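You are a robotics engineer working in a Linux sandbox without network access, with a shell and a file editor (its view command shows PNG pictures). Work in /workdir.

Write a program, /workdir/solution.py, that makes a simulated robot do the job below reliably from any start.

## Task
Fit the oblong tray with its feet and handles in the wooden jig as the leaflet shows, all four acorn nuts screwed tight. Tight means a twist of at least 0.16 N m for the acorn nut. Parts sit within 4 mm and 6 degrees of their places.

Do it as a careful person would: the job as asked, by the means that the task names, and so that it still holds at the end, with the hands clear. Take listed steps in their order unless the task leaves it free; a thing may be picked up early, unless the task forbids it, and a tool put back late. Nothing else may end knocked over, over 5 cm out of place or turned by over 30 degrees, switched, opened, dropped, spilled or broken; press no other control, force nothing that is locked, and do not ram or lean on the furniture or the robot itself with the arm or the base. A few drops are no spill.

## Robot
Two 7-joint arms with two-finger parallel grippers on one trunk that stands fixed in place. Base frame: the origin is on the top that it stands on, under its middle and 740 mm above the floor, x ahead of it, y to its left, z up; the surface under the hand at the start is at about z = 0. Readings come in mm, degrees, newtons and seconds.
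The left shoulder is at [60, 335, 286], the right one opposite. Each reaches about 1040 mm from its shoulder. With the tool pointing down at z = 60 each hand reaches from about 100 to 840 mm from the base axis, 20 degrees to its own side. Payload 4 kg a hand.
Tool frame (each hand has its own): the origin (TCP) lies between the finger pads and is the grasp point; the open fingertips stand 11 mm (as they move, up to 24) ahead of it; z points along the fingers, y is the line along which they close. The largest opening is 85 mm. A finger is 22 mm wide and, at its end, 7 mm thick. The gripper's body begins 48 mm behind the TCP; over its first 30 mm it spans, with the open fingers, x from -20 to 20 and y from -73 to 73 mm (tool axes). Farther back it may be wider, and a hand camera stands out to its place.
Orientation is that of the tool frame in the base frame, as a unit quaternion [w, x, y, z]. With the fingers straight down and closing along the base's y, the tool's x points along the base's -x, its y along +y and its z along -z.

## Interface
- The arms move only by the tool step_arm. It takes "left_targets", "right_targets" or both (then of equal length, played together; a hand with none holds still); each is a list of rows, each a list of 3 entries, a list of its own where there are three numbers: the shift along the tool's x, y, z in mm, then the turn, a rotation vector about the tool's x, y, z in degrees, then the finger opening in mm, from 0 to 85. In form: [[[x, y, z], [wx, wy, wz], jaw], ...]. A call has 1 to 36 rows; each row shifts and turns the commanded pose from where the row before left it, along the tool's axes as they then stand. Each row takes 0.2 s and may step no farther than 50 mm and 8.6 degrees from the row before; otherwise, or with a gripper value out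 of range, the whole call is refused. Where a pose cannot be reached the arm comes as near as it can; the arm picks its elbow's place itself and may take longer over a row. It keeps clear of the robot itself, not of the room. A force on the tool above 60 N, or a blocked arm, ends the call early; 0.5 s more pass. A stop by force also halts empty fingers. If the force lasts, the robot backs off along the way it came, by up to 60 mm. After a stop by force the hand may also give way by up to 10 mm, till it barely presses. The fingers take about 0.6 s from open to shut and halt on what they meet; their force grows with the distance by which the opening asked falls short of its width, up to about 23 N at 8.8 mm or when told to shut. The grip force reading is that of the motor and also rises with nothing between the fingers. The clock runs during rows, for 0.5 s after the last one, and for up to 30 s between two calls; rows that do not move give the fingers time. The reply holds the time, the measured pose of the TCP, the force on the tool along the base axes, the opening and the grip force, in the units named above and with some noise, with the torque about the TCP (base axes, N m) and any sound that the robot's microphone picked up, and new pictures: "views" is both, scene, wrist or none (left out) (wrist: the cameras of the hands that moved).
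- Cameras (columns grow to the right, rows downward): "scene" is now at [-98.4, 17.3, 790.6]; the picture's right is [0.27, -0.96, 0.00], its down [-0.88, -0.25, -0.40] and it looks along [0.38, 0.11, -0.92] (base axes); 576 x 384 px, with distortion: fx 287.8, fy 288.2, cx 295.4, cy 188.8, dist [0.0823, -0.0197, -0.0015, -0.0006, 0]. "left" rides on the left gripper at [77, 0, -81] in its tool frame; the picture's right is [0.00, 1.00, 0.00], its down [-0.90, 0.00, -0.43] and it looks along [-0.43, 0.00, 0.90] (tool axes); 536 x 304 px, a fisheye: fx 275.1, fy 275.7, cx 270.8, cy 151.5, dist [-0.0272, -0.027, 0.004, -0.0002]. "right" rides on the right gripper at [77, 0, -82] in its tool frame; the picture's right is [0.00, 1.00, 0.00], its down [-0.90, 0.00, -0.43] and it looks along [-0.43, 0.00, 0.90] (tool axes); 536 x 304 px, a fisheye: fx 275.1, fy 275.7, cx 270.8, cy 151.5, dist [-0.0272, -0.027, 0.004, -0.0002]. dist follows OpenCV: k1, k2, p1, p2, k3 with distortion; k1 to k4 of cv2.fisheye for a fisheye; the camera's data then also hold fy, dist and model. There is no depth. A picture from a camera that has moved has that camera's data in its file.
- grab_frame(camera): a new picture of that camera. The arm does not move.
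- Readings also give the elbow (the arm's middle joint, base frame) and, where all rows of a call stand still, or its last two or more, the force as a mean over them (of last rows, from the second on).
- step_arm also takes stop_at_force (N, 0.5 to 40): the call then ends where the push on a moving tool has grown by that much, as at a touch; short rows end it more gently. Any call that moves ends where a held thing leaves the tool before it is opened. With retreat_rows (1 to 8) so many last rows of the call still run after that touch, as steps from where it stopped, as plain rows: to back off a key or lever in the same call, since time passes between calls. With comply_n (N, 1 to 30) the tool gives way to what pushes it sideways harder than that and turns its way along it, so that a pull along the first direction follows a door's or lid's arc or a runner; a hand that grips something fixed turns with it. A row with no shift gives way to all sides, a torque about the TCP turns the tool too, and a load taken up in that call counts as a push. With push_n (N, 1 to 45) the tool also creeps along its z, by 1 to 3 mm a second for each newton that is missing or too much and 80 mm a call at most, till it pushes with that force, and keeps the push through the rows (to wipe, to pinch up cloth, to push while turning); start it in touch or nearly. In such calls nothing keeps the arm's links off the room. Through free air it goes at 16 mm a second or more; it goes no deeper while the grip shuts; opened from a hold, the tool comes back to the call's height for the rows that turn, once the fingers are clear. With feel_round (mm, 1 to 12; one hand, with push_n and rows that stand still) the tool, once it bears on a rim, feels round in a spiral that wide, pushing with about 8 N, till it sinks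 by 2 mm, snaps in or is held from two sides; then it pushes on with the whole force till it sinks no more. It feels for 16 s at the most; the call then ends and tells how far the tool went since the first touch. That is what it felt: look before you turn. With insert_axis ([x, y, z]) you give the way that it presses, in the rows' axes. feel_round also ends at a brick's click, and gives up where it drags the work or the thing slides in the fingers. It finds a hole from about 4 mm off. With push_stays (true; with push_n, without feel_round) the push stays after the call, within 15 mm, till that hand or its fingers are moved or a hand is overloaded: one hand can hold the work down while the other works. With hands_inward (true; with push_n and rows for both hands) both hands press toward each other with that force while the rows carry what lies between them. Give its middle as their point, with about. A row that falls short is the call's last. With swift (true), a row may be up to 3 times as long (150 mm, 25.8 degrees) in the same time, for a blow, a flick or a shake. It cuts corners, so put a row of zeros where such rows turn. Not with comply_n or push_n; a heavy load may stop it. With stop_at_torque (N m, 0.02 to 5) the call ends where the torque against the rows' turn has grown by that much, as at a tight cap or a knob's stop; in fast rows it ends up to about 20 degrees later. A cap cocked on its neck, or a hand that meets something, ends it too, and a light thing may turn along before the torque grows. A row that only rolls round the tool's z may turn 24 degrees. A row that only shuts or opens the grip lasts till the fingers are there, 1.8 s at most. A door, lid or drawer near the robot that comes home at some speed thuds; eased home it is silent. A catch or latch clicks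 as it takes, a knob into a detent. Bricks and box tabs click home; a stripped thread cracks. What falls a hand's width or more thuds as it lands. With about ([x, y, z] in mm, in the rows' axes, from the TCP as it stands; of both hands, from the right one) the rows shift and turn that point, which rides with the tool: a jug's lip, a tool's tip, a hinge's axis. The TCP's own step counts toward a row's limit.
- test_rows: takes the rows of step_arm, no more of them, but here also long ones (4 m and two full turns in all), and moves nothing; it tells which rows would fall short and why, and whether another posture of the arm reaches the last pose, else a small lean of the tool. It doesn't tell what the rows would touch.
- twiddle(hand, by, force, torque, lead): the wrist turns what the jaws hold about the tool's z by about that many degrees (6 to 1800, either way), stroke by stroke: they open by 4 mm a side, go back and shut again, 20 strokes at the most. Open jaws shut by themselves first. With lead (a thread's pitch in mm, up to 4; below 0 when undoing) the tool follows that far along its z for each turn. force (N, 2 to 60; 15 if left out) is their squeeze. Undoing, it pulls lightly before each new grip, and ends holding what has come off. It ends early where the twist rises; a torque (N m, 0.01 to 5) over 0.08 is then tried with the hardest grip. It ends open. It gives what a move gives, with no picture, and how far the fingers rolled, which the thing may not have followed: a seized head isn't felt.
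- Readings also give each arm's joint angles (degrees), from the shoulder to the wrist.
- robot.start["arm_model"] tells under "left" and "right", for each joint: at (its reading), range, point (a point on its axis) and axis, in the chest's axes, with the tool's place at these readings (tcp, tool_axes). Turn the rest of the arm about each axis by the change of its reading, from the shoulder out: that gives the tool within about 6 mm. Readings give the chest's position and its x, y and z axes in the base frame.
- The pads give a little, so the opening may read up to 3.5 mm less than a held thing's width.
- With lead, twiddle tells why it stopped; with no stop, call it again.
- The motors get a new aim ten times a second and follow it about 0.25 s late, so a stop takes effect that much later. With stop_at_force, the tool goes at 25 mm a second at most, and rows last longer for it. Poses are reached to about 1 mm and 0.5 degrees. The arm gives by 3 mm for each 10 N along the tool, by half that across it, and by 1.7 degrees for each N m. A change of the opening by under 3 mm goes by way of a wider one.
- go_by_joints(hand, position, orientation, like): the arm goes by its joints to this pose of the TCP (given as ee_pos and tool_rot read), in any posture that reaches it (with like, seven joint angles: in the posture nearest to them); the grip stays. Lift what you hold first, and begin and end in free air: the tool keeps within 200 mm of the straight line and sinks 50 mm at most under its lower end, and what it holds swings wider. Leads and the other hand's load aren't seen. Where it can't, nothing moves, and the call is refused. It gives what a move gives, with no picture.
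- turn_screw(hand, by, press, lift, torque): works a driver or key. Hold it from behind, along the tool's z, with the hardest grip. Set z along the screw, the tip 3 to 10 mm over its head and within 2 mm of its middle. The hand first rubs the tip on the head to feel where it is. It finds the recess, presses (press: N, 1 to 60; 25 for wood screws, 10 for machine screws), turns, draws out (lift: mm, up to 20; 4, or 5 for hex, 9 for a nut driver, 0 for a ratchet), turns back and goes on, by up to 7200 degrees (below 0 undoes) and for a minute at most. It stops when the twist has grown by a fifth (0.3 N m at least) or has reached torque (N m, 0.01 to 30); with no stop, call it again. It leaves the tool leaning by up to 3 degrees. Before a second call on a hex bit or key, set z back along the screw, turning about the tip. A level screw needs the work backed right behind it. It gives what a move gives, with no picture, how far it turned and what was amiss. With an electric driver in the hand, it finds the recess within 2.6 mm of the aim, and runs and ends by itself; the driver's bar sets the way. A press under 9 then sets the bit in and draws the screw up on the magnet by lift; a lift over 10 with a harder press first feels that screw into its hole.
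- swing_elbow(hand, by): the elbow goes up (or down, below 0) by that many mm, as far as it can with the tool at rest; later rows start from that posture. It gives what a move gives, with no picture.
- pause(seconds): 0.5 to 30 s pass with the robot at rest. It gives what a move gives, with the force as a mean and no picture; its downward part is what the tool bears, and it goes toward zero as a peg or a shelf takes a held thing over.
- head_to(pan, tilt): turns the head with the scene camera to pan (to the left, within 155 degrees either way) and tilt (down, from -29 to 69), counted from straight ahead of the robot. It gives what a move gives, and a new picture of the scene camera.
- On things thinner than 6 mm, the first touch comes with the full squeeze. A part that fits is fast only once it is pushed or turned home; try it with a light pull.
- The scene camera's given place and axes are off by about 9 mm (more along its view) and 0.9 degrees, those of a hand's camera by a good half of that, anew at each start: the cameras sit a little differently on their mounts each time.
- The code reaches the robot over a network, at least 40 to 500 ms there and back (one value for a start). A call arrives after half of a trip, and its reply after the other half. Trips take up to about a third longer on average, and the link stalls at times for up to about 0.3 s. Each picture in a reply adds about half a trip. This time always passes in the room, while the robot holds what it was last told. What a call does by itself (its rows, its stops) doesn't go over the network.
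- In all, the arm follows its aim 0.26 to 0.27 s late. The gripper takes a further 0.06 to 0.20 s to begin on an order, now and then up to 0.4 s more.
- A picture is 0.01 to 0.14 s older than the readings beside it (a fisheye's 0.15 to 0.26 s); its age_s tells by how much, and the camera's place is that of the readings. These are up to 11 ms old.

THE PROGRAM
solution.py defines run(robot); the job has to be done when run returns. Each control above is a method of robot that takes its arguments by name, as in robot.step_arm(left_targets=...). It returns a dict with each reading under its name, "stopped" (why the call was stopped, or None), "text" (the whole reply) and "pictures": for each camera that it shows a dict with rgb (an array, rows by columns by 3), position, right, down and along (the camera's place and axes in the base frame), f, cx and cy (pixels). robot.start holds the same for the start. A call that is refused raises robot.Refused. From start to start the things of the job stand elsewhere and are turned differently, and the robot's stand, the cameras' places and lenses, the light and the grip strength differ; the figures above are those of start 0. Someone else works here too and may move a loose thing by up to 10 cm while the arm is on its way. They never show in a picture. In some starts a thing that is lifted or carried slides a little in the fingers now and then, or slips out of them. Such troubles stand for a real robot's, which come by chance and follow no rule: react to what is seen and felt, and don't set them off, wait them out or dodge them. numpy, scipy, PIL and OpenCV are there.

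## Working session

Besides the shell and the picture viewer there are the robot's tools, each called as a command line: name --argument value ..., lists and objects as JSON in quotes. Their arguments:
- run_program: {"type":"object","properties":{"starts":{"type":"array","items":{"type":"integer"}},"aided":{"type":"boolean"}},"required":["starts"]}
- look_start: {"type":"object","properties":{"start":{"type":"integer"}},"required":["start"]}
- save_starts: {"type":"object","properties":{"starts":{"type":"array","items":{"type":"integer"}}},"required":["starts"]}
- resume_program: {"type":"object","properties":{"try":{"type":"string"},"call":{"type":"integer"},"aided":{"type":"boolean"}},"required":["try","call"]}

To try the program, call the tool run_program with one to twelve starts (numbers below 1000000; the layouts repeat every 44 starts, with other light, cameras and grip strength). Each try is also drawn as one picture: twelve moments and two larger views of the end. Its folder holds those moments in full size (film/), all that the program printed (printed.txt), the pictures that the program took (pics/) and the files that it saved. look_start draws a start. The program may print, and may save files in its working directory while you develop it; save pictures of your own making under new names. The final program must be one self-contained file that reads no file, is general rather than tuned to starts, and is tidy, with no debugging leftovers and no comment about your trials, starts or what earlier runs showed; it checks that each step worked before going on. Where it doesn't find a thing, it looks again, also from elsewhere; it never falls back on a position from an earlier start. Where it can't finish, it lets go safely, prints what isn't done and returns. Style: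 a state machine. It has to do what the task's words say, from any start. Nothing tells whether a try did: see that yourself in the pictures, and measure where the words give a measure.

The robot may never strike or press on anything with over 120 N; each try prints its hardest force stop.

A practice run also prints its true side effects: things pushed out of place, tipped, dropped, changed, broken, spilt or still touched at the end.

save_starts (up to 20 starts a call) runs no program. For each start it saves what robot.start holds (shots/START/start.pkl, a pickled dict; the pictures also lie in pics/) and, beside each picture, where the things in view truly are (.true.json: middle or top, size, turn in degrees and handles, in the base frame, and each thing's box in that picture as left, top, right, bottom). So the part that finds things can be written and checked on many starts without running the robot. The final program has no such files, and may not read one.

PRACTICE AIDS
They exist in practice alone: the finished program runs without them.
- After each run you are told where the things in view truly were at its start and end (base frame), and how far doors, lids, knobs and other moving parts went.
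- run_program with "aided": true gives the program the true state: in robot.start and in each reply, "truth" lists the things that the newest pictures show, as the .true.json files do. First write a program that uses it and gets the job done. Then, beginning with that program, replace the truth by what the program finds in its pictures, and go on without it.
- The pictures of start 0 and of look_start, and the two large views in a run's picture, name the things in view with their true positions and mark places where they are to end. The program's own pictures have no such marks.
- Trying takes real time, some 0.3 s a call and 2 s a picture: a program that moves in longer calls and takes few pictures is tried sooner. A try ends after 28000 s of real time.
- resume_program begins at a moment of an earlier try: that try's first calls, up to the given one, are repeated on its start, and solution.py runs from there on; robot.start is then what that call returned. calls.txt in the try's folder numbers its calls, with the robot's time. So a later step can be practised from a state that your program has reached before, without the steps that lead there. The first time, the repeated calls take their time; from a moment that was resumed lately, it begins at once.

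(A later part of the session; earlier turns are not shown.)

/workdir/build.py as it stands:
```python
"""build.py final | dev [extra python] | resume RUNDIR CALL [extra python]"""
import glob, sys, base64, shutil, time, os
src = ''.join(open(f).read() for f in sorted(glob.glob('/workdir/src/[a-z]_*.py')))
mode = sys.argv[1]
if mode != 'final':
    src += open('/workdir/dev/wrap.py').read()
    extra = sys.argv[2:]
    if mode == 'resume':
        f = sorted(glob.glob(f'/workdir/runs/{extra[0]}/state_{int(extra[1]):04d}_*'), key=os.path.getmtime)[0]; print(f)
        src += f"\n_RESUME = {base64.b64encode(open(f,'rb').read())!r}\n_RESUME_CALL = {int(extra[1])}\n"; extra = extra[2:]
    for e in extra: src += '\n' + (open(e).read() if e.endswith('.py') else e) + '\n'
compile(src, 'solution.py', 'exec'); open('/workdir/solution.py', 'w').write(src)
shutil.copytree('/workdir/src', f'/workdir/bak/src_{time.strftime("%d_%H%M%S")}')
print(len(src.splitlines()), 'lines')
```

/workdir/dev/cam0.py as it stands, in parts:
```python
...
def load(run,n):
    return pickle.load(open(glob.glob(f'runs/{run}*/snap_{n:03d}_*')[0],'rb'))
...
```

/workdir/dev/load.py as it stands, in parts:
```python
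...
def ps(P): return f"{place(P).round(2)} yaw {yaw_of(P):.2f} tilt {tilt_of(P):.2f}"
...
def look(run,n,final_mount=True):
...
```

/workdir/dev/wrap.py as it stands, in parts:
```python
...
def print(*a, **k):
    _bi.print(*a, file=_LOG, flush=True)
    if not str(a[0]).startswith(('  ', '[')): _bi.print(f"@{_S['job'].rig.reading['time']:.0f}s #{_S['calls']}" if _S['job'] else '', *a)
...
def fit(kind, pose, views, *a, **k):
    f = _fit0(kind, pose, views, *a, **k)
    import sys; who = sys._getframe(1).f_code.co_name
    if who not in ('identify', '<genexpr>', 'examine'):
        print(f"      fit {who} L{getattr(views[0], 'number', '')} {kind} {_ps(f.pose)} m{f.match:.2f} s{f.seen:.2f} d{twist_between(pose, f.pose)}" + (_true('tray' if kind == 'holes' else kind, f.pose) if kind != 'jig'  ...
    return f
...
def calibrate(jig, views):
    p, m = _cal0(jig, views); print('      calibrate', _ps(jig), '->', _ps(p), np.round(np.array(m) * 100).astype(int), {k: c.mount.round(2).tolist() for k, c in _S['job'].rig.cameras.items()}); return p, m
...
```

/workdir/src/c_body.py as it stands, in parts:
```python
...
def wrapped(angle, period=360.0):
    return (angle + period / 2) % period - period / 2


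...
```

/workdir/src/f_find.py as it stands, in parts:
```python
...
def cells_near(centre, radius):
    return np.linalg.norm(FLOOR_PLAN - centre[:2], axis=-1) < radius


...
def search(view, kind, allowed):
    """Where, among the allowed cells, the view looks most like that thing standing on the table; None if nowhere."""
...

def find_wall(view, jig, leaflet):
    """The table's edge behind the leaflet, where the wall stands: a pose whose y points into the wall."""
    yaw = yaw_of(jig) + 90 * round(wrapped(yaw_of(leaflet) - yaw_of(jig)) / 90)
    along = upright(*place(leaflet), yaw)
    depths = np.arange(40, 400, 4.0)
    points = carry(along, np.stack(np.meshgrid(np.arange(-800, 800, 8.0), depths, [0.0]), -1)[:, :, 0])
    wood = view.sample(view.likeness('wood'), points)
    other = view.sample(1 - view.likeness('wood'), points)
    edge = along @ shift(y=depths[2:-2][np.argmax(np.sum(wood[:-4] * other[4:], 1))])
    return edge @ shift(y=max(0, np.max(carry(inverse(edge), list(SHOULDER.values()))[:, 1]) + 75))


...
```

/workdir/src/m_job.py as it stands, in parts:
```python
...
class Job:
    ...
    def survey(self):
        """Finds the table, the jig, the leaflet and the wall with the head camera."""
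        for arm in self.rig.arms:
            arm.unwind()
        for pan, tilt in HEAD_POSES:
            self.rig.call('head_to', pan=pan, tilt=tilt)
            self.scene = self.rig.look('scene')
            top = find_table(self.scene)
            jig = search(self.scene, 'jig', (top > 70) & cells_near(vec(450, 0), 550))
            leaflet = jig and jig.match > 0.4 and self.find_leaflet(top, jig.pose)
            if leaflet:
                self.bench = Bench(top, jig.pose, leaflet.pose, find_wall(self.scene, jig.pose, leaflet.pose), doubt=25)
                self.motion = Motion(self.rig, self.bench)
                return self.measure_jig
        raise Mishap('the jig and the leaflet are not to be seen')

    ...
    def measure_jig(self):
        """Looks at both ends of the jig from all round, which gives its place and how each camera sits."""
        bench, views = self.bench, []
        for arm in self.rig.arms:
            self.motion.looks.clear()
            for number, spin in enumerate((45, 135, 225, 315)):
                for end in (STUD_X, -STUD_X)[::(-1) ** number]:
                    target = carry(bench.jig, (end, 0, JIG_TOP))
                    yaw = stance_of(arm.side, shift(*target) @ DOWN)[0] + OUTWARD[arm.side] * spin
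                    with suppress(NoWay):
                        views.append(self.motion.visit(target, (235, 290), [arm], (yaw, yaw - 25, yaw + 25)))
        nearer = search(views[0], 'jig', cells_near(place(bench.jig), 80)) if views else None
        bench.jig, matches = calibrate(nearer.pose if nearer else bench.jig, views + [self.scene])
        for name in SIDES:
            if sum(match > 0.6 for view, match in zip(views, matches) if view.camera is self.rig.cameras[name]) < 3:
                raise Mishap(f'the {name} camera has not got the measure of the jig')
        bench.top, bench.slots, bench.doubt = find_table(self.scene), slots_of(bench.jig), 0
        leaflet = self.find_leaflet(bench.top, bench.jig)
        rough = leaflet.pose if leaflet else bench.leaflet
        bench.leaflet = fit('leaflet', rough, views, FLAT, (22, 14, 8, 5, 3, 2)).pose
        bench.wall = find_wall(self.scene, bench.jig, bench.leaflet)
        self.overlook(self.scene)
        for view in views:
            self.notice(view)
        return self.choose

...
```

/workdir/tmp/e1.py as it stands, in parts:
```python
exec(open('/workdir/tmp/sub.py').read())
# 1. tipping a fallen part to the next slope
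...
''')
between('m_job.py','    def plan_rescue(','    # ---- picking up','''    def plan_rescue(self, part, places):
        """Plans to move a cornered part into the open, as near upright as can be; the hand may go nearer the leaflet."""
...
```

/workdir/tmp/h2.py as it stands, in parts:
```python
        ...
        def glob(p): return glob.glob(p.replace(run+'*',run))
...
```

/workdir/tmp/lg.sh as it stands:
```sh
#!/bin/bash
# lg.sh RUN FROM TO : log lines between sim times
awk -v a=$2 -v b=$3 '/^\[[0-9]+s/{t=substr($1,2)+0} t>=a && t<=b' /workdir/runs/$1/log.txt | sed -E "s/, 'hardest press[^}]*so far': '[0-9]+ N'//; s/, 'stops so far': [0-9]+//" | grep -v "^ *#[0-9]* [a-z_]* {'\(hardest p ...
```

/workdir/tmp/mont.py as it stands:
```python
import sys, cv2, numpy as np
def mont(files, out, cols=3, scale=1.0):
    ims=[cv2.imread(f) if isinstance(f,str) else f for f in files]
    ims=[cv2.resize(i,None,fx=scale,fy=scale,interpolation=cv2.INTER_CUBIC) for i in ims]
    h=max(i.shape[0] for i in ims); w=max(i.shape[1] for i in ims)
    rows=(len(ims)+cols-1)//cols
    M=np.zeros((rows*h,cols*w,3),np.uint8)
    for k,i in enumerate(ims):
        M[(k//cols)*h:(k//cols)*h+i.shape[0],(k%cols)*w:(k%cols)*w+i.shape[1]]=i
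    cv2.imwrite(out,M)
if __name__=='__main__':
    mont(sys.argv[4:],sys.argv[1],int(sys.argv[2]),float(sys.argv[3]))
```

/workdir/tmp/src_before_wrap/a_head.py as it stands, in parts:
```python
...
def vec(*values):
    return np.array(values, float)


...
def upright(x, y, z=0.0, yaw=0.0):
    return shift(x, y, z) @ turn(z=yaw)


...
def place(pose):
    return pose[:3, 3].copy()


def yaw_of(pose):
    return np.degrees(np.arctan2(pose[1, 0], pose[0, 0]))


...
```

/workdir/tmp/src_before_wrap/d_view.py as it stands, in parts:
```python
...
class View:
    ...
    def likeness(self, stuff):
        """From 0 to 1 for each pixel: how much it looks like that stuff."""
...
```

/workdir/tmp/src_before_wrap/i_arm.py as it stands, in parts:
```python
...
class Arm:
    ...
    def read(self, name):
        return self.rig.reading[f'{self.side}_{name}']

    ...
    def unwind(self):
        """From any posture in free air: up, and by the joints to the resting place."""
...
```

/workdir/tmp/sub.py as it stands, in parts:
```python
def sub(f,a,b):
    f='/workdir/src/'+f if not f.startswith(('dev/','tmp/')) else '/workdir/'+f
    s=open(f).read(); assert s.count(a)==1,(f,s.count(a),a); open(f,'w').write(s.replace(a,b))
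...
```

```bash
cd /workdir; cat > tmp/d16.py <<'E'
exec(open('dev/load.py').read())
ims=[]
for n in (1,2,3,9):
    v=look('036_start70',n,False); print(v.d['name'],v.camera.wood)
    im=(255*(v.picture['rgb'][...,::-1]/255.)**0.8).astype(np.uint8)
    ims+= [im]+[cv2.cvtColor((255*v.likeness(s)*v.clear).astype(np.uint8),cv2.COLOR_GRAY2BGR) for s in ('pine','wood')]
mont(ims,'tmp/m.png',3,0.8)
for n in range(1,17):
    v=look('036_start70',n,False); f=search(v,'jig',cells_near(vec(377,64),80)); print(n,f and (ps(f.pose),round(f.match,2)))
E
python3 tmp/d16.py; grep -h "fit search L1 jig" runs/03[1246]*/log.txt | awk '{print $10}' | sort | uniq -c | head -20
```

```text
left [136.26  99.78  73.03]
left [136.26  99.78  73.03]
left [136.26  99.78  73.03]
right [141.78 110.88  85.62]
1 ('[424.51  56.6    0.  ] yaw 89.02 tilt 0.00', np.float64(0.14))
2 ('[385.59  50.24   0.  ] yaw 90.19 tilt 0.00', np.float64(0.54))
3 ('[381.99  57.07   0.  ] yaw 90.17 tilt 0.00', np.float64(0.39))
4 None
5 ('[371.43  20.7    0.  ] yaw 93.04 tilt 0.00', np.float64(0.16))
6 ('[364.29 116.58   0.  ] yaw -0.29 tilt 0.00', np.float64(0.28))
7 ('[387.31  35.15   0.  ] yaw 90.32 tilt 0.00', np.float64(0.45))
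8 ('[381.85  42.04   0.  ] yaw 90.06 tilt 0.00', np.float64(0.51))
9 ('[389.42  47.91   0.  ] yaw 90.08 tilt 0.00', np.float64(0.96))
10 ('[389.6   49.58   0.  ] yaw 89.97 tilt 0.00', np.float64(0.9))
11 ('[383.9   39.53   0.  ] yaw 89.73 tilt 0.00', np.float64(0.95))
12 ('[381.21  39.2    0.  ] yaw 90.07 tilt 0.00', np.float64(0.92))
13 ('[370.21  49.58   0.  ] yaw 90.07 tilt 0.00', np.float64(0.95))
14 ('[370.23  48.06   0.  ] yaw 90.11 tilt 0.00', np.float64(0.98))
15 ('[385.82  60.13   0.  ] yaw 89.88 tilt 0.00', np.float64(0.89))
16 ('[384.13  62.18   0.  ] yaw 90.42 tilt 0.00', np.float64(0.77))
      1 m0.14
      1 m0.16
      1 m0.31
      1 m0.35
      1 m0.38
      1 m0.40
      2 m0.43
      1 m0.45
      1 m0.46
      2 m0.47
      1 m0.49
      1 m0.50
      1 m0.51
      1 m0.52
      1 m0.54
      1 m0.55
      1 m0.56
      1 m0.57
      1 m0.58
      1 m0.60
```

View /workdir/tmp/m.png

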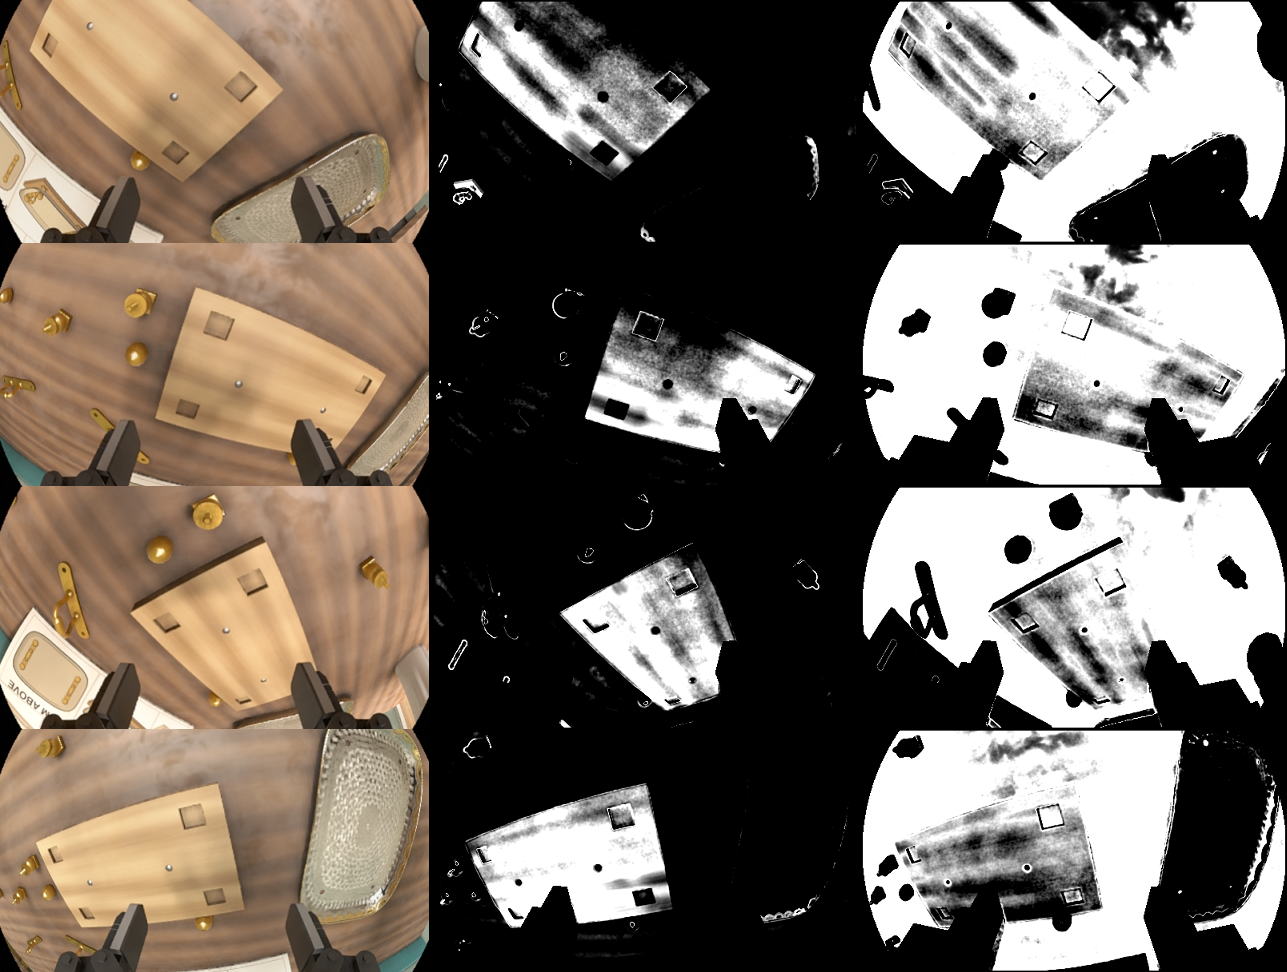

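```bash
cd /workdir; python3 - <<'E'
exec(open('/workdir/tmp/sub.py').read())
sub('f_find.py','def find_wall(view, jig, leaflet):','''def rough_jig(views, first):
    """The median of a first pose of the jig and of those that the views give, each by itself."""
    fits = [search(view, 'jig', cells_near(place(first), 80)) for view in views]
    poses = [first] + [found.pose for found in fits if found and found.match > 0.35]
    x, y, yaw = np.median([(*place(pose)[:2], wrapped(yaw_of(pose) - yaw_of(first), 180)) for pose in poses], 0)
    return upright(x, y, 0, yaw_of(first) + yaw)


def find_wall(view, jig, leaflet):''')
sub('m_job.py','''        nearer = search(views[0], 'jig', cells_near(place(bench.jig), 80)) if views else None
        bench.jig, matches = calibrate(nearer.pose if nearer else bench.jig, views + [self.scene])
''','''        bench.jig, matches = calibrate(rough_jig(views, bench.jig), views + [self.scene])
''')
sub('m_job.py','''        for arm in self.rig.arms:
            arm.unwind()
''','''        for camera in self.rig.cameras.values():
            camera.mount = np.zeros(6)
        for arm in self.rig.arms:
            arm.unwind()
''')
sub('dev/wrap.py',"if who not in ('identify', '<genexpr>', 'examine'):","if who not in ('identify', '<genexpr>', 'examine') and not (who == 'search' and kind == 'jig' and views[0].lens.fisheye):")
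E
cat > tmp/v7.py <<'E'
exec(open('dev/load.py').read())
import sys,re,glob
Ds=sorted(glob.glob('runs/03[1246]_*'))[int(sys.argv[1])::2]
for D in Ds:
    run=D[5:]; log=open(D+'/log.txt').read()
    m=re.search(r"fit search L(\d+) jig \((\S+) (\S+) \S+ y(\S+) .*\n.*leaflet.*\n.*measure_jig",log); n0=int(m[1]); first=upright(float(m[2]),float(m[3]),0,float(m[4]))
    fin=re.findall(r"calibrate \(.*?\) -> \((\S+) (\S+) \S+ y(\S+) ",log)[-1]
    sc=look(run,n0,False); views=[]; cs={}
    for n in range(n0+1,n0+17):
        v=look(run,n,False)
        if v.d['state']!='measure_jig': break
        v.camera=cs.setdefault(v.d['name'],v.camera); views.append(v)
    t0=time.time(); r=rough_jig(views,first); t1=time.time(); p,ms=calibrate(r,views+[sc]); F=upright(float(fin[0]),float(fin[1]),0,float(fin[2]))
    print(run,len(views),'first',(place(first)-place(F))[:2].round(0),'rough',(place(r)-place(F))[:2].round(0),'final',(place(p)-place(F))[:2].round(1),'yaw %.2f'%wrapped(yaw_of(p)-yaw_of(F),180),'match min %.2f med %.2f'%(min(ms),np.median(ms)),'%.1fs'%(t1-t0),flush=True)
E
export OMP_NUM_THREADS=1; (python3 tmp/v7.py 0 > tmp/v7a.txt 2>&1 &  python3 tmp/v7.py 1 > tmp/v7b.txt 2>&1; wait); cat tmp/v7a.txt tmp/v7b.txt
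```

```text
031_start13 16 first [-11.  -9.] rough [-0. -0.] final [ 0. -0.] yaw -0.00 match min 0.96 med 0.99 1.2s
031_start16 16 first [-7. 11.] rough [ 2. -2.] final [-0.  0.] yaw -0.00 match min 0.93 med 0.99 1.3s
031_start18 16 first [15.  4.] rough [1. 0.] final [-0.  0.] yaw 0.03 match min 0.93 med 0.98 1.0s
031_start20 16 first [-18.  -7.] rough [ 0. -0.] final [0. 0.] yaw 0.00 match min 0.72 med 0.98 1.0s
031_start22 16 first [ 8. 18.] rough [ 0. -2.] final [0. 0.] yaw 0.03 match min 0.93 med 0.96 1.1s
031_start24 16 first [-19.   9.] rough [-1. -0.] final [ 0. -0.] yaw 0.03 match min 0.86 med 0.94 1.0s
032_start26 16 first [18. 13.] rough [3. 3.] final [ 0. -0.] yaw 0.01 match min 0.91 med 0.97 1.0s
032_start28 16 first [-10. -11.] rough [ 0. -0.] final [ 0. -0.] yaw -0.00 match min 0.95 med 0.97 1.1s
032_start44 16 first [-5. 14.] rough [-2.  1.] final [-0. -0.] yaw 0.01 match min 0.96 med 0.98 1.0s
032_start46 16 first [ -7. -11.] rough [ 2. -2.] final [0. 0.] yaw 0.00 match min 0.97 med 0.99 1.0s
032_start48 16 first [-5. -5.] rough [ 1. -1.] final [0. 0.] yaw 0.01 match min 0.68 med 0.98 1.0s
032_start50 16 first [11. 10.] rough [2. 3.] final [0. 0.] yaw 0.02 match min 0.84 med 0.93 1.0s
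034_start29 16 first [23.  1.] rough [-0.  1.] final [0. 0.] yaw 0.00 match min 0.78 med 0.93 1.0s
034_start53 16 first [-1.  5.] rough [-1.  0.] final [0. 0.] yaw 0.00 match min 0.73 med 0.94 1.0s
034_start56 16 first [ 8. 17.] rough [ 1. -1.] final [ 0. -0.] yaw -0.02 match min 0.84 med 0.95 1.0s
034_start59 16 first [ 17. -10.] rough [1. 1.] final [0. 0.] yaw 0.01 match min 0.89 med 0.95 1.0s
034_start62 16 first [-21.  -2.] rough [-3. -1.] final [0. 0.] yaw 0.01 match min 0.56 med 0.77 0.8s
034_start64 16 first [-1. 11.] rough [ 1. -4.] final [0. 0.] yaw 0.01 match min 0.91 med 0.99 0.9s
036_start66 16 first [11.  8.] rough [ 2. -0.] final [ 0. -0.] yaw 0.02 match min 0.73 med 0.92 1.0s
036_start68 16 first [ 8. -4.] rough [ 1. -1.] final [0. 0.] yaw -0.00 match min 0.95 med 0.97 1.0s
036_start70 16 first [-2. 13.] rough [ 4. -1.] final [ 0.1 -0. ] yaw -0.01 match min 0.83 med 0.95 1.0s
036_start72 16 first [11. -2.] rough [-0.  0.] final [0. 0.] yaw -0.01 match min 0.87 med 0.96 0.9s
036_start88 16 first [18. -8.] rough [-0. -0.] final [0. 0.] yaw 0.00 match min 0.95 med 0.98 1.0s
031_start14 16 first [ 6. 25.] rough [-1. -0.] final [0. 0.] yaw 0.02 match min 0.91 med 0.96 1.2s
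031_start17 16 first [9. 5.] rough [ 1. -1.] final [0. 0.] yaw -0.01 match min 0.93 med 0.98 1.3s
031_start19 16 first [ 2. -0.] rough [-0. -1.] final [ 0. -0.] yaw 0.00 match min 0.48 med 0.93 0.8s
031_start21 16 first [3. 9.] rough [0. 1.] final [-0.  0.] yaw 0.01 match min 0.89 med 0.96 1.0s
031_start23 16 first [ -5. -20.] rough [-0.  0.] final [0. 0.] yaw -0.02 match min 0.95 med 0.99 1.1s
031_start25 16 first [-4. -9.] rough [0. 1.] final [ 0. -0.] yaw 0.01 match min 0.91 med 0.98 1.0s
032_start27 16 first [-14.  -1.] rough [-0. -0.] final [0. 0.] yaw 0.02 match min 0.94 med 0.98 1.0s
032_start29 16 first [23.  1.] rough [-1.  1.] final [ 0. -0.] yaw 0.04 match min 0.72 med 0.95 1.1s
032_start45 16 first [-11. -11.] rough [-2.  1.] final [ 0. -0.] yaw 0.03 match min 0.94 med 0.97 1.2s
032_start47 16 first [11.  1.] rough [-2.  1.] final [-0. -0.] yaw 0.04 match min 0.72 med 0.93 1.0s
032_start49 16 first [ 9. -8.] rough [ 1. -1.] final [ 0. -0.] yaw -0.00 match min 0.93 med 0.98 1.0s
032_start51 16 first [-18.  -6.] rough [ 0. -2.] final [-0.1 -0. ] yaw -0.04 match min 0.93 med 0.97 1.0s
034_start52 16 first [10. 15.] rough [ 1. -0.] final [0. 0.] yaw 0.00 match min 0.93 med 0.97 1.0s
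034_start54 16 first [9. 9.] rough [-0. -0.] final [ 0. -0.] yaw 0.01 match min 0.94 med 0.98 0.9s
034_start57 16 first [ 30. -12.] rough [ 1. -1.] final [ 0. -0.] yaw -0.05 match min 0.93 med 0.97 1.0s
034_start61 16 first [  4. -10.] rough [-0. -4.] final [0. 0.] yaw -0.00 match min 0.62 med 0.87 0.9s
034_start63 16 first [20. -7.] rough [ 2. -4.] final [-0.  0.] yaw 0.01 match min 0.72 med 0.86 0.9s
034_start65 16 first [-20.  12.] rough [-3.  1.] final [0. 0.] yaw -0.01 match min 0.91 med 0.97 1.1s
036_start67 16 first [28. -1.] rough [ 0. -0.] final [-0.  0.] yaw 0.02 match min 0.93 med 0.97 1.0s
036_start69 16 first [6. 7.] rough [ 0. -1.] final [0. 0.] yaw -0.00 match min 0.91 med 0.97 1.1s
036_start71 16 first [16. 24.] rough [0. 0.] final [-0. -0.] yaw 0.04 match min 0.65 med 0.94 1.0s
036_start73 16 first [ 2. -2.] rough [-3.  2.] final [-0.  0.] yaw -0.00 match min 0.92 med 0.98 1.0s
036_start90 16 first [  7. -27.] rough [ 3. -2.] final [ 0. -0.] yaw -0.01 match min 0.92 med 0.97 1.1s
```

```bash
cd /workdir; bash tmp/lg.sh 036_start66 640 760 200 | grep -v stock; echo ======; bash tmp/lg.sh 036_start67 570 660 200 | grep -v stock; echo =====;  bash tmp/lg.sh 036_start88 1064 1160 200 | grep -v stock
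```

```text
[645s #437 cpu35] carry
[649s #439 cpu35] seat
      HELD handle  err[1.1 1.2 4.1 y0.1 T7 z69] w 12.4 12.4
      lowered: off goal [-0.2 -1.2 19.3  0.1 -0.2  0.2] F[1.4, 0.0, -0.3] w12.4 touch
      lowered: off goal [-0.9 -1.3 18.5  0.1 -0.5  0.2] F[0.9, -0.4, 0.1] w12.4 touch
      lowered: off goal [-0.5 -0.3 18.4 -0.1  0.5 -0.5] F[0.1, 0.6, -0.2] w12.4 touch
      lowered: off goal [ 0.6  0.9 18.   0.1 -0.1  0.1] F[0.2, 2.1, 0.0] w12.7 touch
[671s #449 cpu35] carry
[672s #451 cpu35] seat
      HELD handle  err[-0.1 0.7 4.8 y0.2 T7 z67] w 12.7 12.4
      lowered: off goal [ 0.2  0.5 18.  -0.  -0.1  0.1] F[0.0, -0.6, 0.3] w12.7 touch
      lowered: off goal [ 0.2  0.6 18.  -0.  -0.1  0.1] F[0.1, 0.4, -0.2] w12.7 touch
      lowered: off goal [ 0.2 -0.1 18.4  0.5  0.2 -0.2] F[0.5, 0.5, 0.4] w12.7 touch
      lowered: off goal [ 0.3  1.  18.   0.  -0.   0. ] F[0.2, 1.6, -0.3] w12.7 touch
the handle 2 does not go in
[693s #462 cpu35] recover
[693s #462 cpu35] put_away
[696s #464 cpu36] carry
[698s #466 cpu36] set_down
      HELD handle  err[0.5 0.3 4.5 y0.1 T7 z17] w 12.7 12.4
      lowered: off goal [ 1.4  0.2 10.2  0.2 -0.   0.1] F[0.4, 0.4, 0.9] w12.7 touch
[704s #471 cpu36] choose
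[704s #471 cpu36] study
      fit at_rest L78 handle (303.3 -396.2 0.0 y90.1 t0.0) m0.68 s1.00 d[ 0.1 -0.   0.   0.   0.  -0. ] err[-0.7 -0.2 -0.7 y0.1 T0 z0]
      examine L[78, 79] at [ 305. -392.   34.] -> handle (303.3 -396.2 0.0 y90.1 t0.0) q0.68 err[-0.7 -0.2 -0.7 y0.1 T0 z0]
      spot L78 
      spot L79 
[720s #479 cpu37] choose
[720s #479 cpu37] inspect
      fit shows L80 handle (279.1 150.4 46.0 y89.7 t0.0) m0.81 s1.00 d[-0.2 -1.4  0.   0.   0.  -0.3] err[-1.9 -0.6 -0.7 y-0.3 T0 z46]
      spot L80 
[726s #483 cpu37] choose
      plan handle (303.3 -396.2 0.0 y90.1 t0.0) q1.00 -> handle 2: right cost 0.9 skew 0.3 goal (279.4 -52.2 46.0 y90.0 t0.0)
[726s #484 cpu38] approach
      relocate L81 handle was err[-0.7 -0.2 -0.7 y0.1 T0 z0] -> (302.0 -396.7 0.0 y89.9 t0.0) err[-2.0 -0.7 -0.7 y-0.1 T0 z0]
[733s #488 cpu38] grasp
      fit gripped L82 handle (302.7 -397.0 0.0 y90.0 t0.0) m0.89 s0.67 d[ 0.7 -0.3  0.   0.   0.   0. ] err[-1.3 0.0 -1.7 y-0.0 T2 z0]
[741s #495 cpu38] carry
[745s #497 cpu38] seat
      HELD handle  err[-1.2 -0.7 -0.8 y-0.0 T2 z78] w 12.5 12.5
      lowered: off goal [-1.4 -0.6 -0.1  0.   0.  -0. ] F[1.1, 0.8, 0.3] w12.5 touch
[754s #503 cpu38] release
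      fit shows L84 handle (279.3 -49.0 46.0 y91.2 t0.0) m0.04 s0.76 d[-0.1  3.3  0.   0.   0.   1.2] err[0.3 3.0 -0.7 y1.2 T0 z46]
      fit shows L85 handle (278.8 -52.0 46.0 y90.1 t0.0) m0.89 s0.94 d[-0.6  0.3  0.   0.   0.   0.1] err[-0.2 0.0 -0.7 y0.1 T0 z46]
======
[576s #354 cpu35] carry
HARNESS drop handle at (654.1 -28.9 75.2 y0.1 t0.1) row 27/27 width 0.2
the handle has slipped out of the fingers
[588s #359 cpu35] recover
[588s #359 cpu35] choose
[588s #359 cpu35] study
      #362 step_arm {'STOP': 'stopped in row 3 (right hand): the held thing left the tool; the commanded pose is now the measured one'}
the right arm was stopped on its way: stopped in row 3 (right hand): the held thing left the tool; the commanded pose is now the measured one
[591s #362 cpu35] recover
[591s #362 cpu35] choose
[591s #362 cpu35] study
      fit at_rest L64 handle (652.7 -29.8 46.0 y-0.0 t0.0) m0.67 s0.97 d[-0.1 -0.2  0.   0.   0.   0.1] err[0.7 1.2 -0.7 y-0.0 T0 z46]
      examine L[64, 65] at [653. -29.  70.] -> handle (652.7 -29.8 46.0 y-0.0 t0.0) q0.67 err[0.7 1.2 -0.7 y-0.0 T0 z46]
      spot L64 
      spot L65 
[604s #370 cpu37] choose
[604s #370 cpu37] inspect
      fit shows L66 handle (652.8 -29.7 46.0 y-0.2 t0.0) m0.88 s1.00 d[ 0.1 -0.2  0.   0.   0.  -0.2] err[0.8 1.3 -0.7 y-0.2 T0 z46]
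      spot L66 
[609s #374 cpu37] choose
      plan handle (226.3 -225.6 0.0 y71.4 t0.0) q0.99 -> handle 2: left cost 0.2 skew 0.0 goal (448.7 -29.6 46.0 y-180.0 t0.0)
[613s #377 cpu37] approach
      relocate L67 handle was err[0.3 0.4 -0.7 y-0.6 T0 z0] -> (226.5 -225.8 0.0 y71.5 t0.0) err[0.5 0.2 -0.7 y-0.5 T0 z0]
[620s #381 cpu38] grasp
      fit gripped L68 handle (226.4 -225.4 0.0 y71.4 t0.0) m0.92 s0.61 d[-0.1  0.4  0.   0.   0.  -0. ] err[0.4 -0.4 -1.7 y-0.6 T2 z0]
[631s #388 cpu38] carry
[636s #390 cpu38] seat
      HELD handle  err[-0.3 0.3 -1.9 y-0.1 T2 z75] w 12.2 12.2
      lowered: off goal [-0.6 -0.3  0.2 -0.2  0.2  0.3] F[0.3, -0.1, -1.2] w12.2 touch
[646s #396 cpu38] release
      fit shows L70 handle (449.2 -30.1 46.0 y0.3 t0.0) m0.93 s1.00 d[ 0.5 -0.5  0.   0.   0.   0.3] err[0.2 -0.1 -0.7 y0.3 T0 z46]
[651s #400 cpu38] choose
[651s #400 cpu38] inspect
      fit shows L71 handle (652.3 -31.4 46.0 y-0.1 t0.0) m0.79 s0.70 d[-0.4 -1.9  0.   0.   0.  -0.1] err[0.3 -0.4 -0.7 y-0.1 T0 z46]
      fit shows L71 handle (449.3 -30.8 46.0 y0.8 t0.0) m0.59 s1.00 d[ 0.6 -1.2  0.   0.   0.   0.7] err[0.3 -0.8 -0.7 y0.8 T0 z46]
      spot L71 
[660s #404 cpu38] choose
      plan nut (527.4 183.9 0.0 y49.0 t0.0) q1.00 -> nut 1: left cost 0.4 skew 0.2 goal (652.7 22.5 56.0 y90.0 t0.0)
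=====
[1064s #567 cpu51] recover
[1064s #567 cpu51] choose
[1064s #567 cpu51] study
      fit shows L87 nut (324.4 -48.1 56.0 y90.1 t0.0) m0.29 s1.00 d[-3.   4.   0.   0.   0.   0.1] err[-39.6 -57.1 12.5 y0.0 T83 z41]
      fit shows L88 nut (325.1 -56.7 56.0 y90.0 t0.0) m0.25 s1.00 d[-2.3 -4.6  0.   0.   0.   0. ] err[-38.9 -65.7 12.5 y0.0 T83 z41]
      examine L[87, 88] at [331. -48.  60.] -> NONE
      fit shows L87 nut (324.4 -48.1 56.0 y90.1 t0.0) m0.29 s1.00 d[-3.   4.   0.   0.   0.   0.1] err[-39.6 -57.1 12.5 y0.0 T83 z41]
      fit shows L88 nut (325.1 -56.7 56.0 y90.0 t0.0) m0.25 s1.00 d[-2.3 -4.6  0.   0.   0.   0. ] err[-38.9 -65.7 12.5 y0.0 T83 z41]
      fit shows L89 nut (324.7 -48.1 56.0 y90.1 t0.0) m0.27 s1.00 d[-2.7  4.   0.   0.   0.   0.1] err[-39.3 -57.1 12.5 y0.0 T83 z41]
      examine L[87, 88, 89] at [331. -48.  60.] -> NONE
      spot L87 nut q0.44 (364 10 46) err[-0.3 1.4 2.5 y0.0 T83 z41]
      spot L88 
      spot L89 nut q0.47 (364 10 46) err[-0.2 1.3 2.5 y-0.0 T83 z41]
[1089s #579 cpu52] study
      fit at_rest L90 nut (369.2 21.5 57.6 y-116.0 t89.0) m0.56 s1.00 d[-0.8  0.3  0.  -0.  -0.   2.6] err[-1.2 -0.5 -0.1 y-0.0 T83 z41]
      examine L[90, 91] at [364.  10.  60.] -> nut (369.9 21.0 54.4 y-149.3 t79.1) q0.83 err[-0.9 -0.5 -0.9 y0.0 T83 z41]
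      fit at_rest L90 nut (364.1 11.0 46.0 y8.8 t0.0) m0.56 s0.99 d[-0.3 -0.5  0.   0.   0.   1.3] err[0.1 2.0 2.5 y-0.0 T83 z41]
      examine L[90, 91, 92] at [364.  10.  60.] -> nut (364.1 11.0 46.0 y8.8 t0.0) q0.60 err[0.1 2.0 2.5 y-0.0 T83 z41]
      spot L90 
      spot L91 
      spot L92 
[1113s #595 cpu54] choose
[1113s #595 cpu54] inspect
[1113s #595 cpu54] choose
      plan nut (364.1 11.0 46.0 y8.8 t0.0) q1.00 -> None: left cost 0.1 skew 0.0 goal (304.0 -200.0 0.0 y0.0 t0.0)
[1113s #596 cpu56] approach
      fit relocate L93 nut (364.6 10.7 45.8 y8.5 t0.1) m0.51 s0.92 d[ 0.5 -0.4 -0.2  0.  -0.1 -0.3] err[0.6 1.6 2.3 y-0.0 T83 z41]
      relocate L93 nut was err[0.1 2.0 2.5 y-0.0 T83 z41] -> (364.1 11.0 46.0 y8.8 t0.0) err[0.1 2.0 2.5 y-0.0 T83 z41]
[1119s #600 cpu56] grasp
the fingers have missed the nut
[1126s #604 cpu56] recover
[1130s #606 cpu56] choose
[1130s #606 cpu56] study
      fit at_rest L94 nut (369.1 22.2 57.6 y-116.5 t89.0) m0.71 s1.00 d[-1.1  0.3  0.   0.   0.   3.7] err[-1.3 -0.8 -0.1 y-0.0 T83 z41]
      examine L[94, 95] at [364.  11.  60.] -> nut (370.0 21.6 54.5 y-132.9 t78.1) q0.95 err[-1.1 -0.7 -0.5 y0.0 T83 z41]
      fit at_rest L94 nut (368.6 22.3 57.6 y-114.7 t89.0) m0.76 s1.00 d[-1.3  0.4  0.   0.  -0.   5.1] err[-1.4 -0.9 -0.1 y-0.0 T83 z41]
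      examine L[94, 95, 96] at [364.  11.  60.] -> nut (368.6 22.3 57.6 y-114.7 t89.0) q0.86 err[-1.4 -0.9 -0.1 y-0.0 T83 z41]
      spot L94 
      spot L95 
      spot L96 
[1151s #619 cpu60] choose
[1151s #619 cpu60] inspect
[1151s #619 cpu60] choose
HARNESS rescue nut (368.6 22.3 57.6 y-114.7 t89.0) w23.5 cost 0.5 z [ 0.1  0.2 -1. ] goal (317.6 -195.0 11.7 y-159.7 t89.0)
[1151s #620 cpu62] approach
      fit relocate L97 nut (369.4 22.4 56.6 y-78.6 t89.5) m0.79 s1.00 d[ 0.8  0.1 -1.   0.3 -0.5 -0.8] err[-0.8 -0.7 -1.2 y-0.0 T83 z41]
      relocate L97 nut was err[-1.4 -0.9 -0.1 y-0.0 T83 z41] -> (368.6 22.3 57.6 y-114.7 t89.0) err[-1.4 -0.9 -0.1 y-0.0 T83 z41]
[1159s #624 cpu62] grasp
      fit gripped L98 nut (370.2 21.3 57.6 y-122.4 t89.0) m0.46 s0.57 d[ 1.5 -1.   0.  -0.   0.  -7.8] err[-1.6 -1.0 -0.1 y0.0 T83 z41]
```

```bash
cd /workdir && ls && wc -l src/*.py && python3 build.py final && python3 tmp/unused.py; awk 'length>120{print FILENAME": "FNR": "length}' solution.py; wc solution.py
```

```text
bak
build.py
dev
pics
runs
shots
solution.py
src
start0
tmp
    89 src/a_head.py
    72 src/b_shapes.py
   114 src/c_body.py
   170 src/d_view.py
   169 src/e_fit.py
   102 src/f_find.py
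   150 src/g_bench.py
   204 src/h_plan.py
   159 src/i_arm.py
   187 src/j_grasp.py
   294 src/k_spot.py
   131 src/l_motion.py
   621 src/m_job.py
  2462 total
2462 lines
unused ['_', '__init__']
undefined []
solution.py: 1964: 122
  2462  14601 119824 solution.py
```

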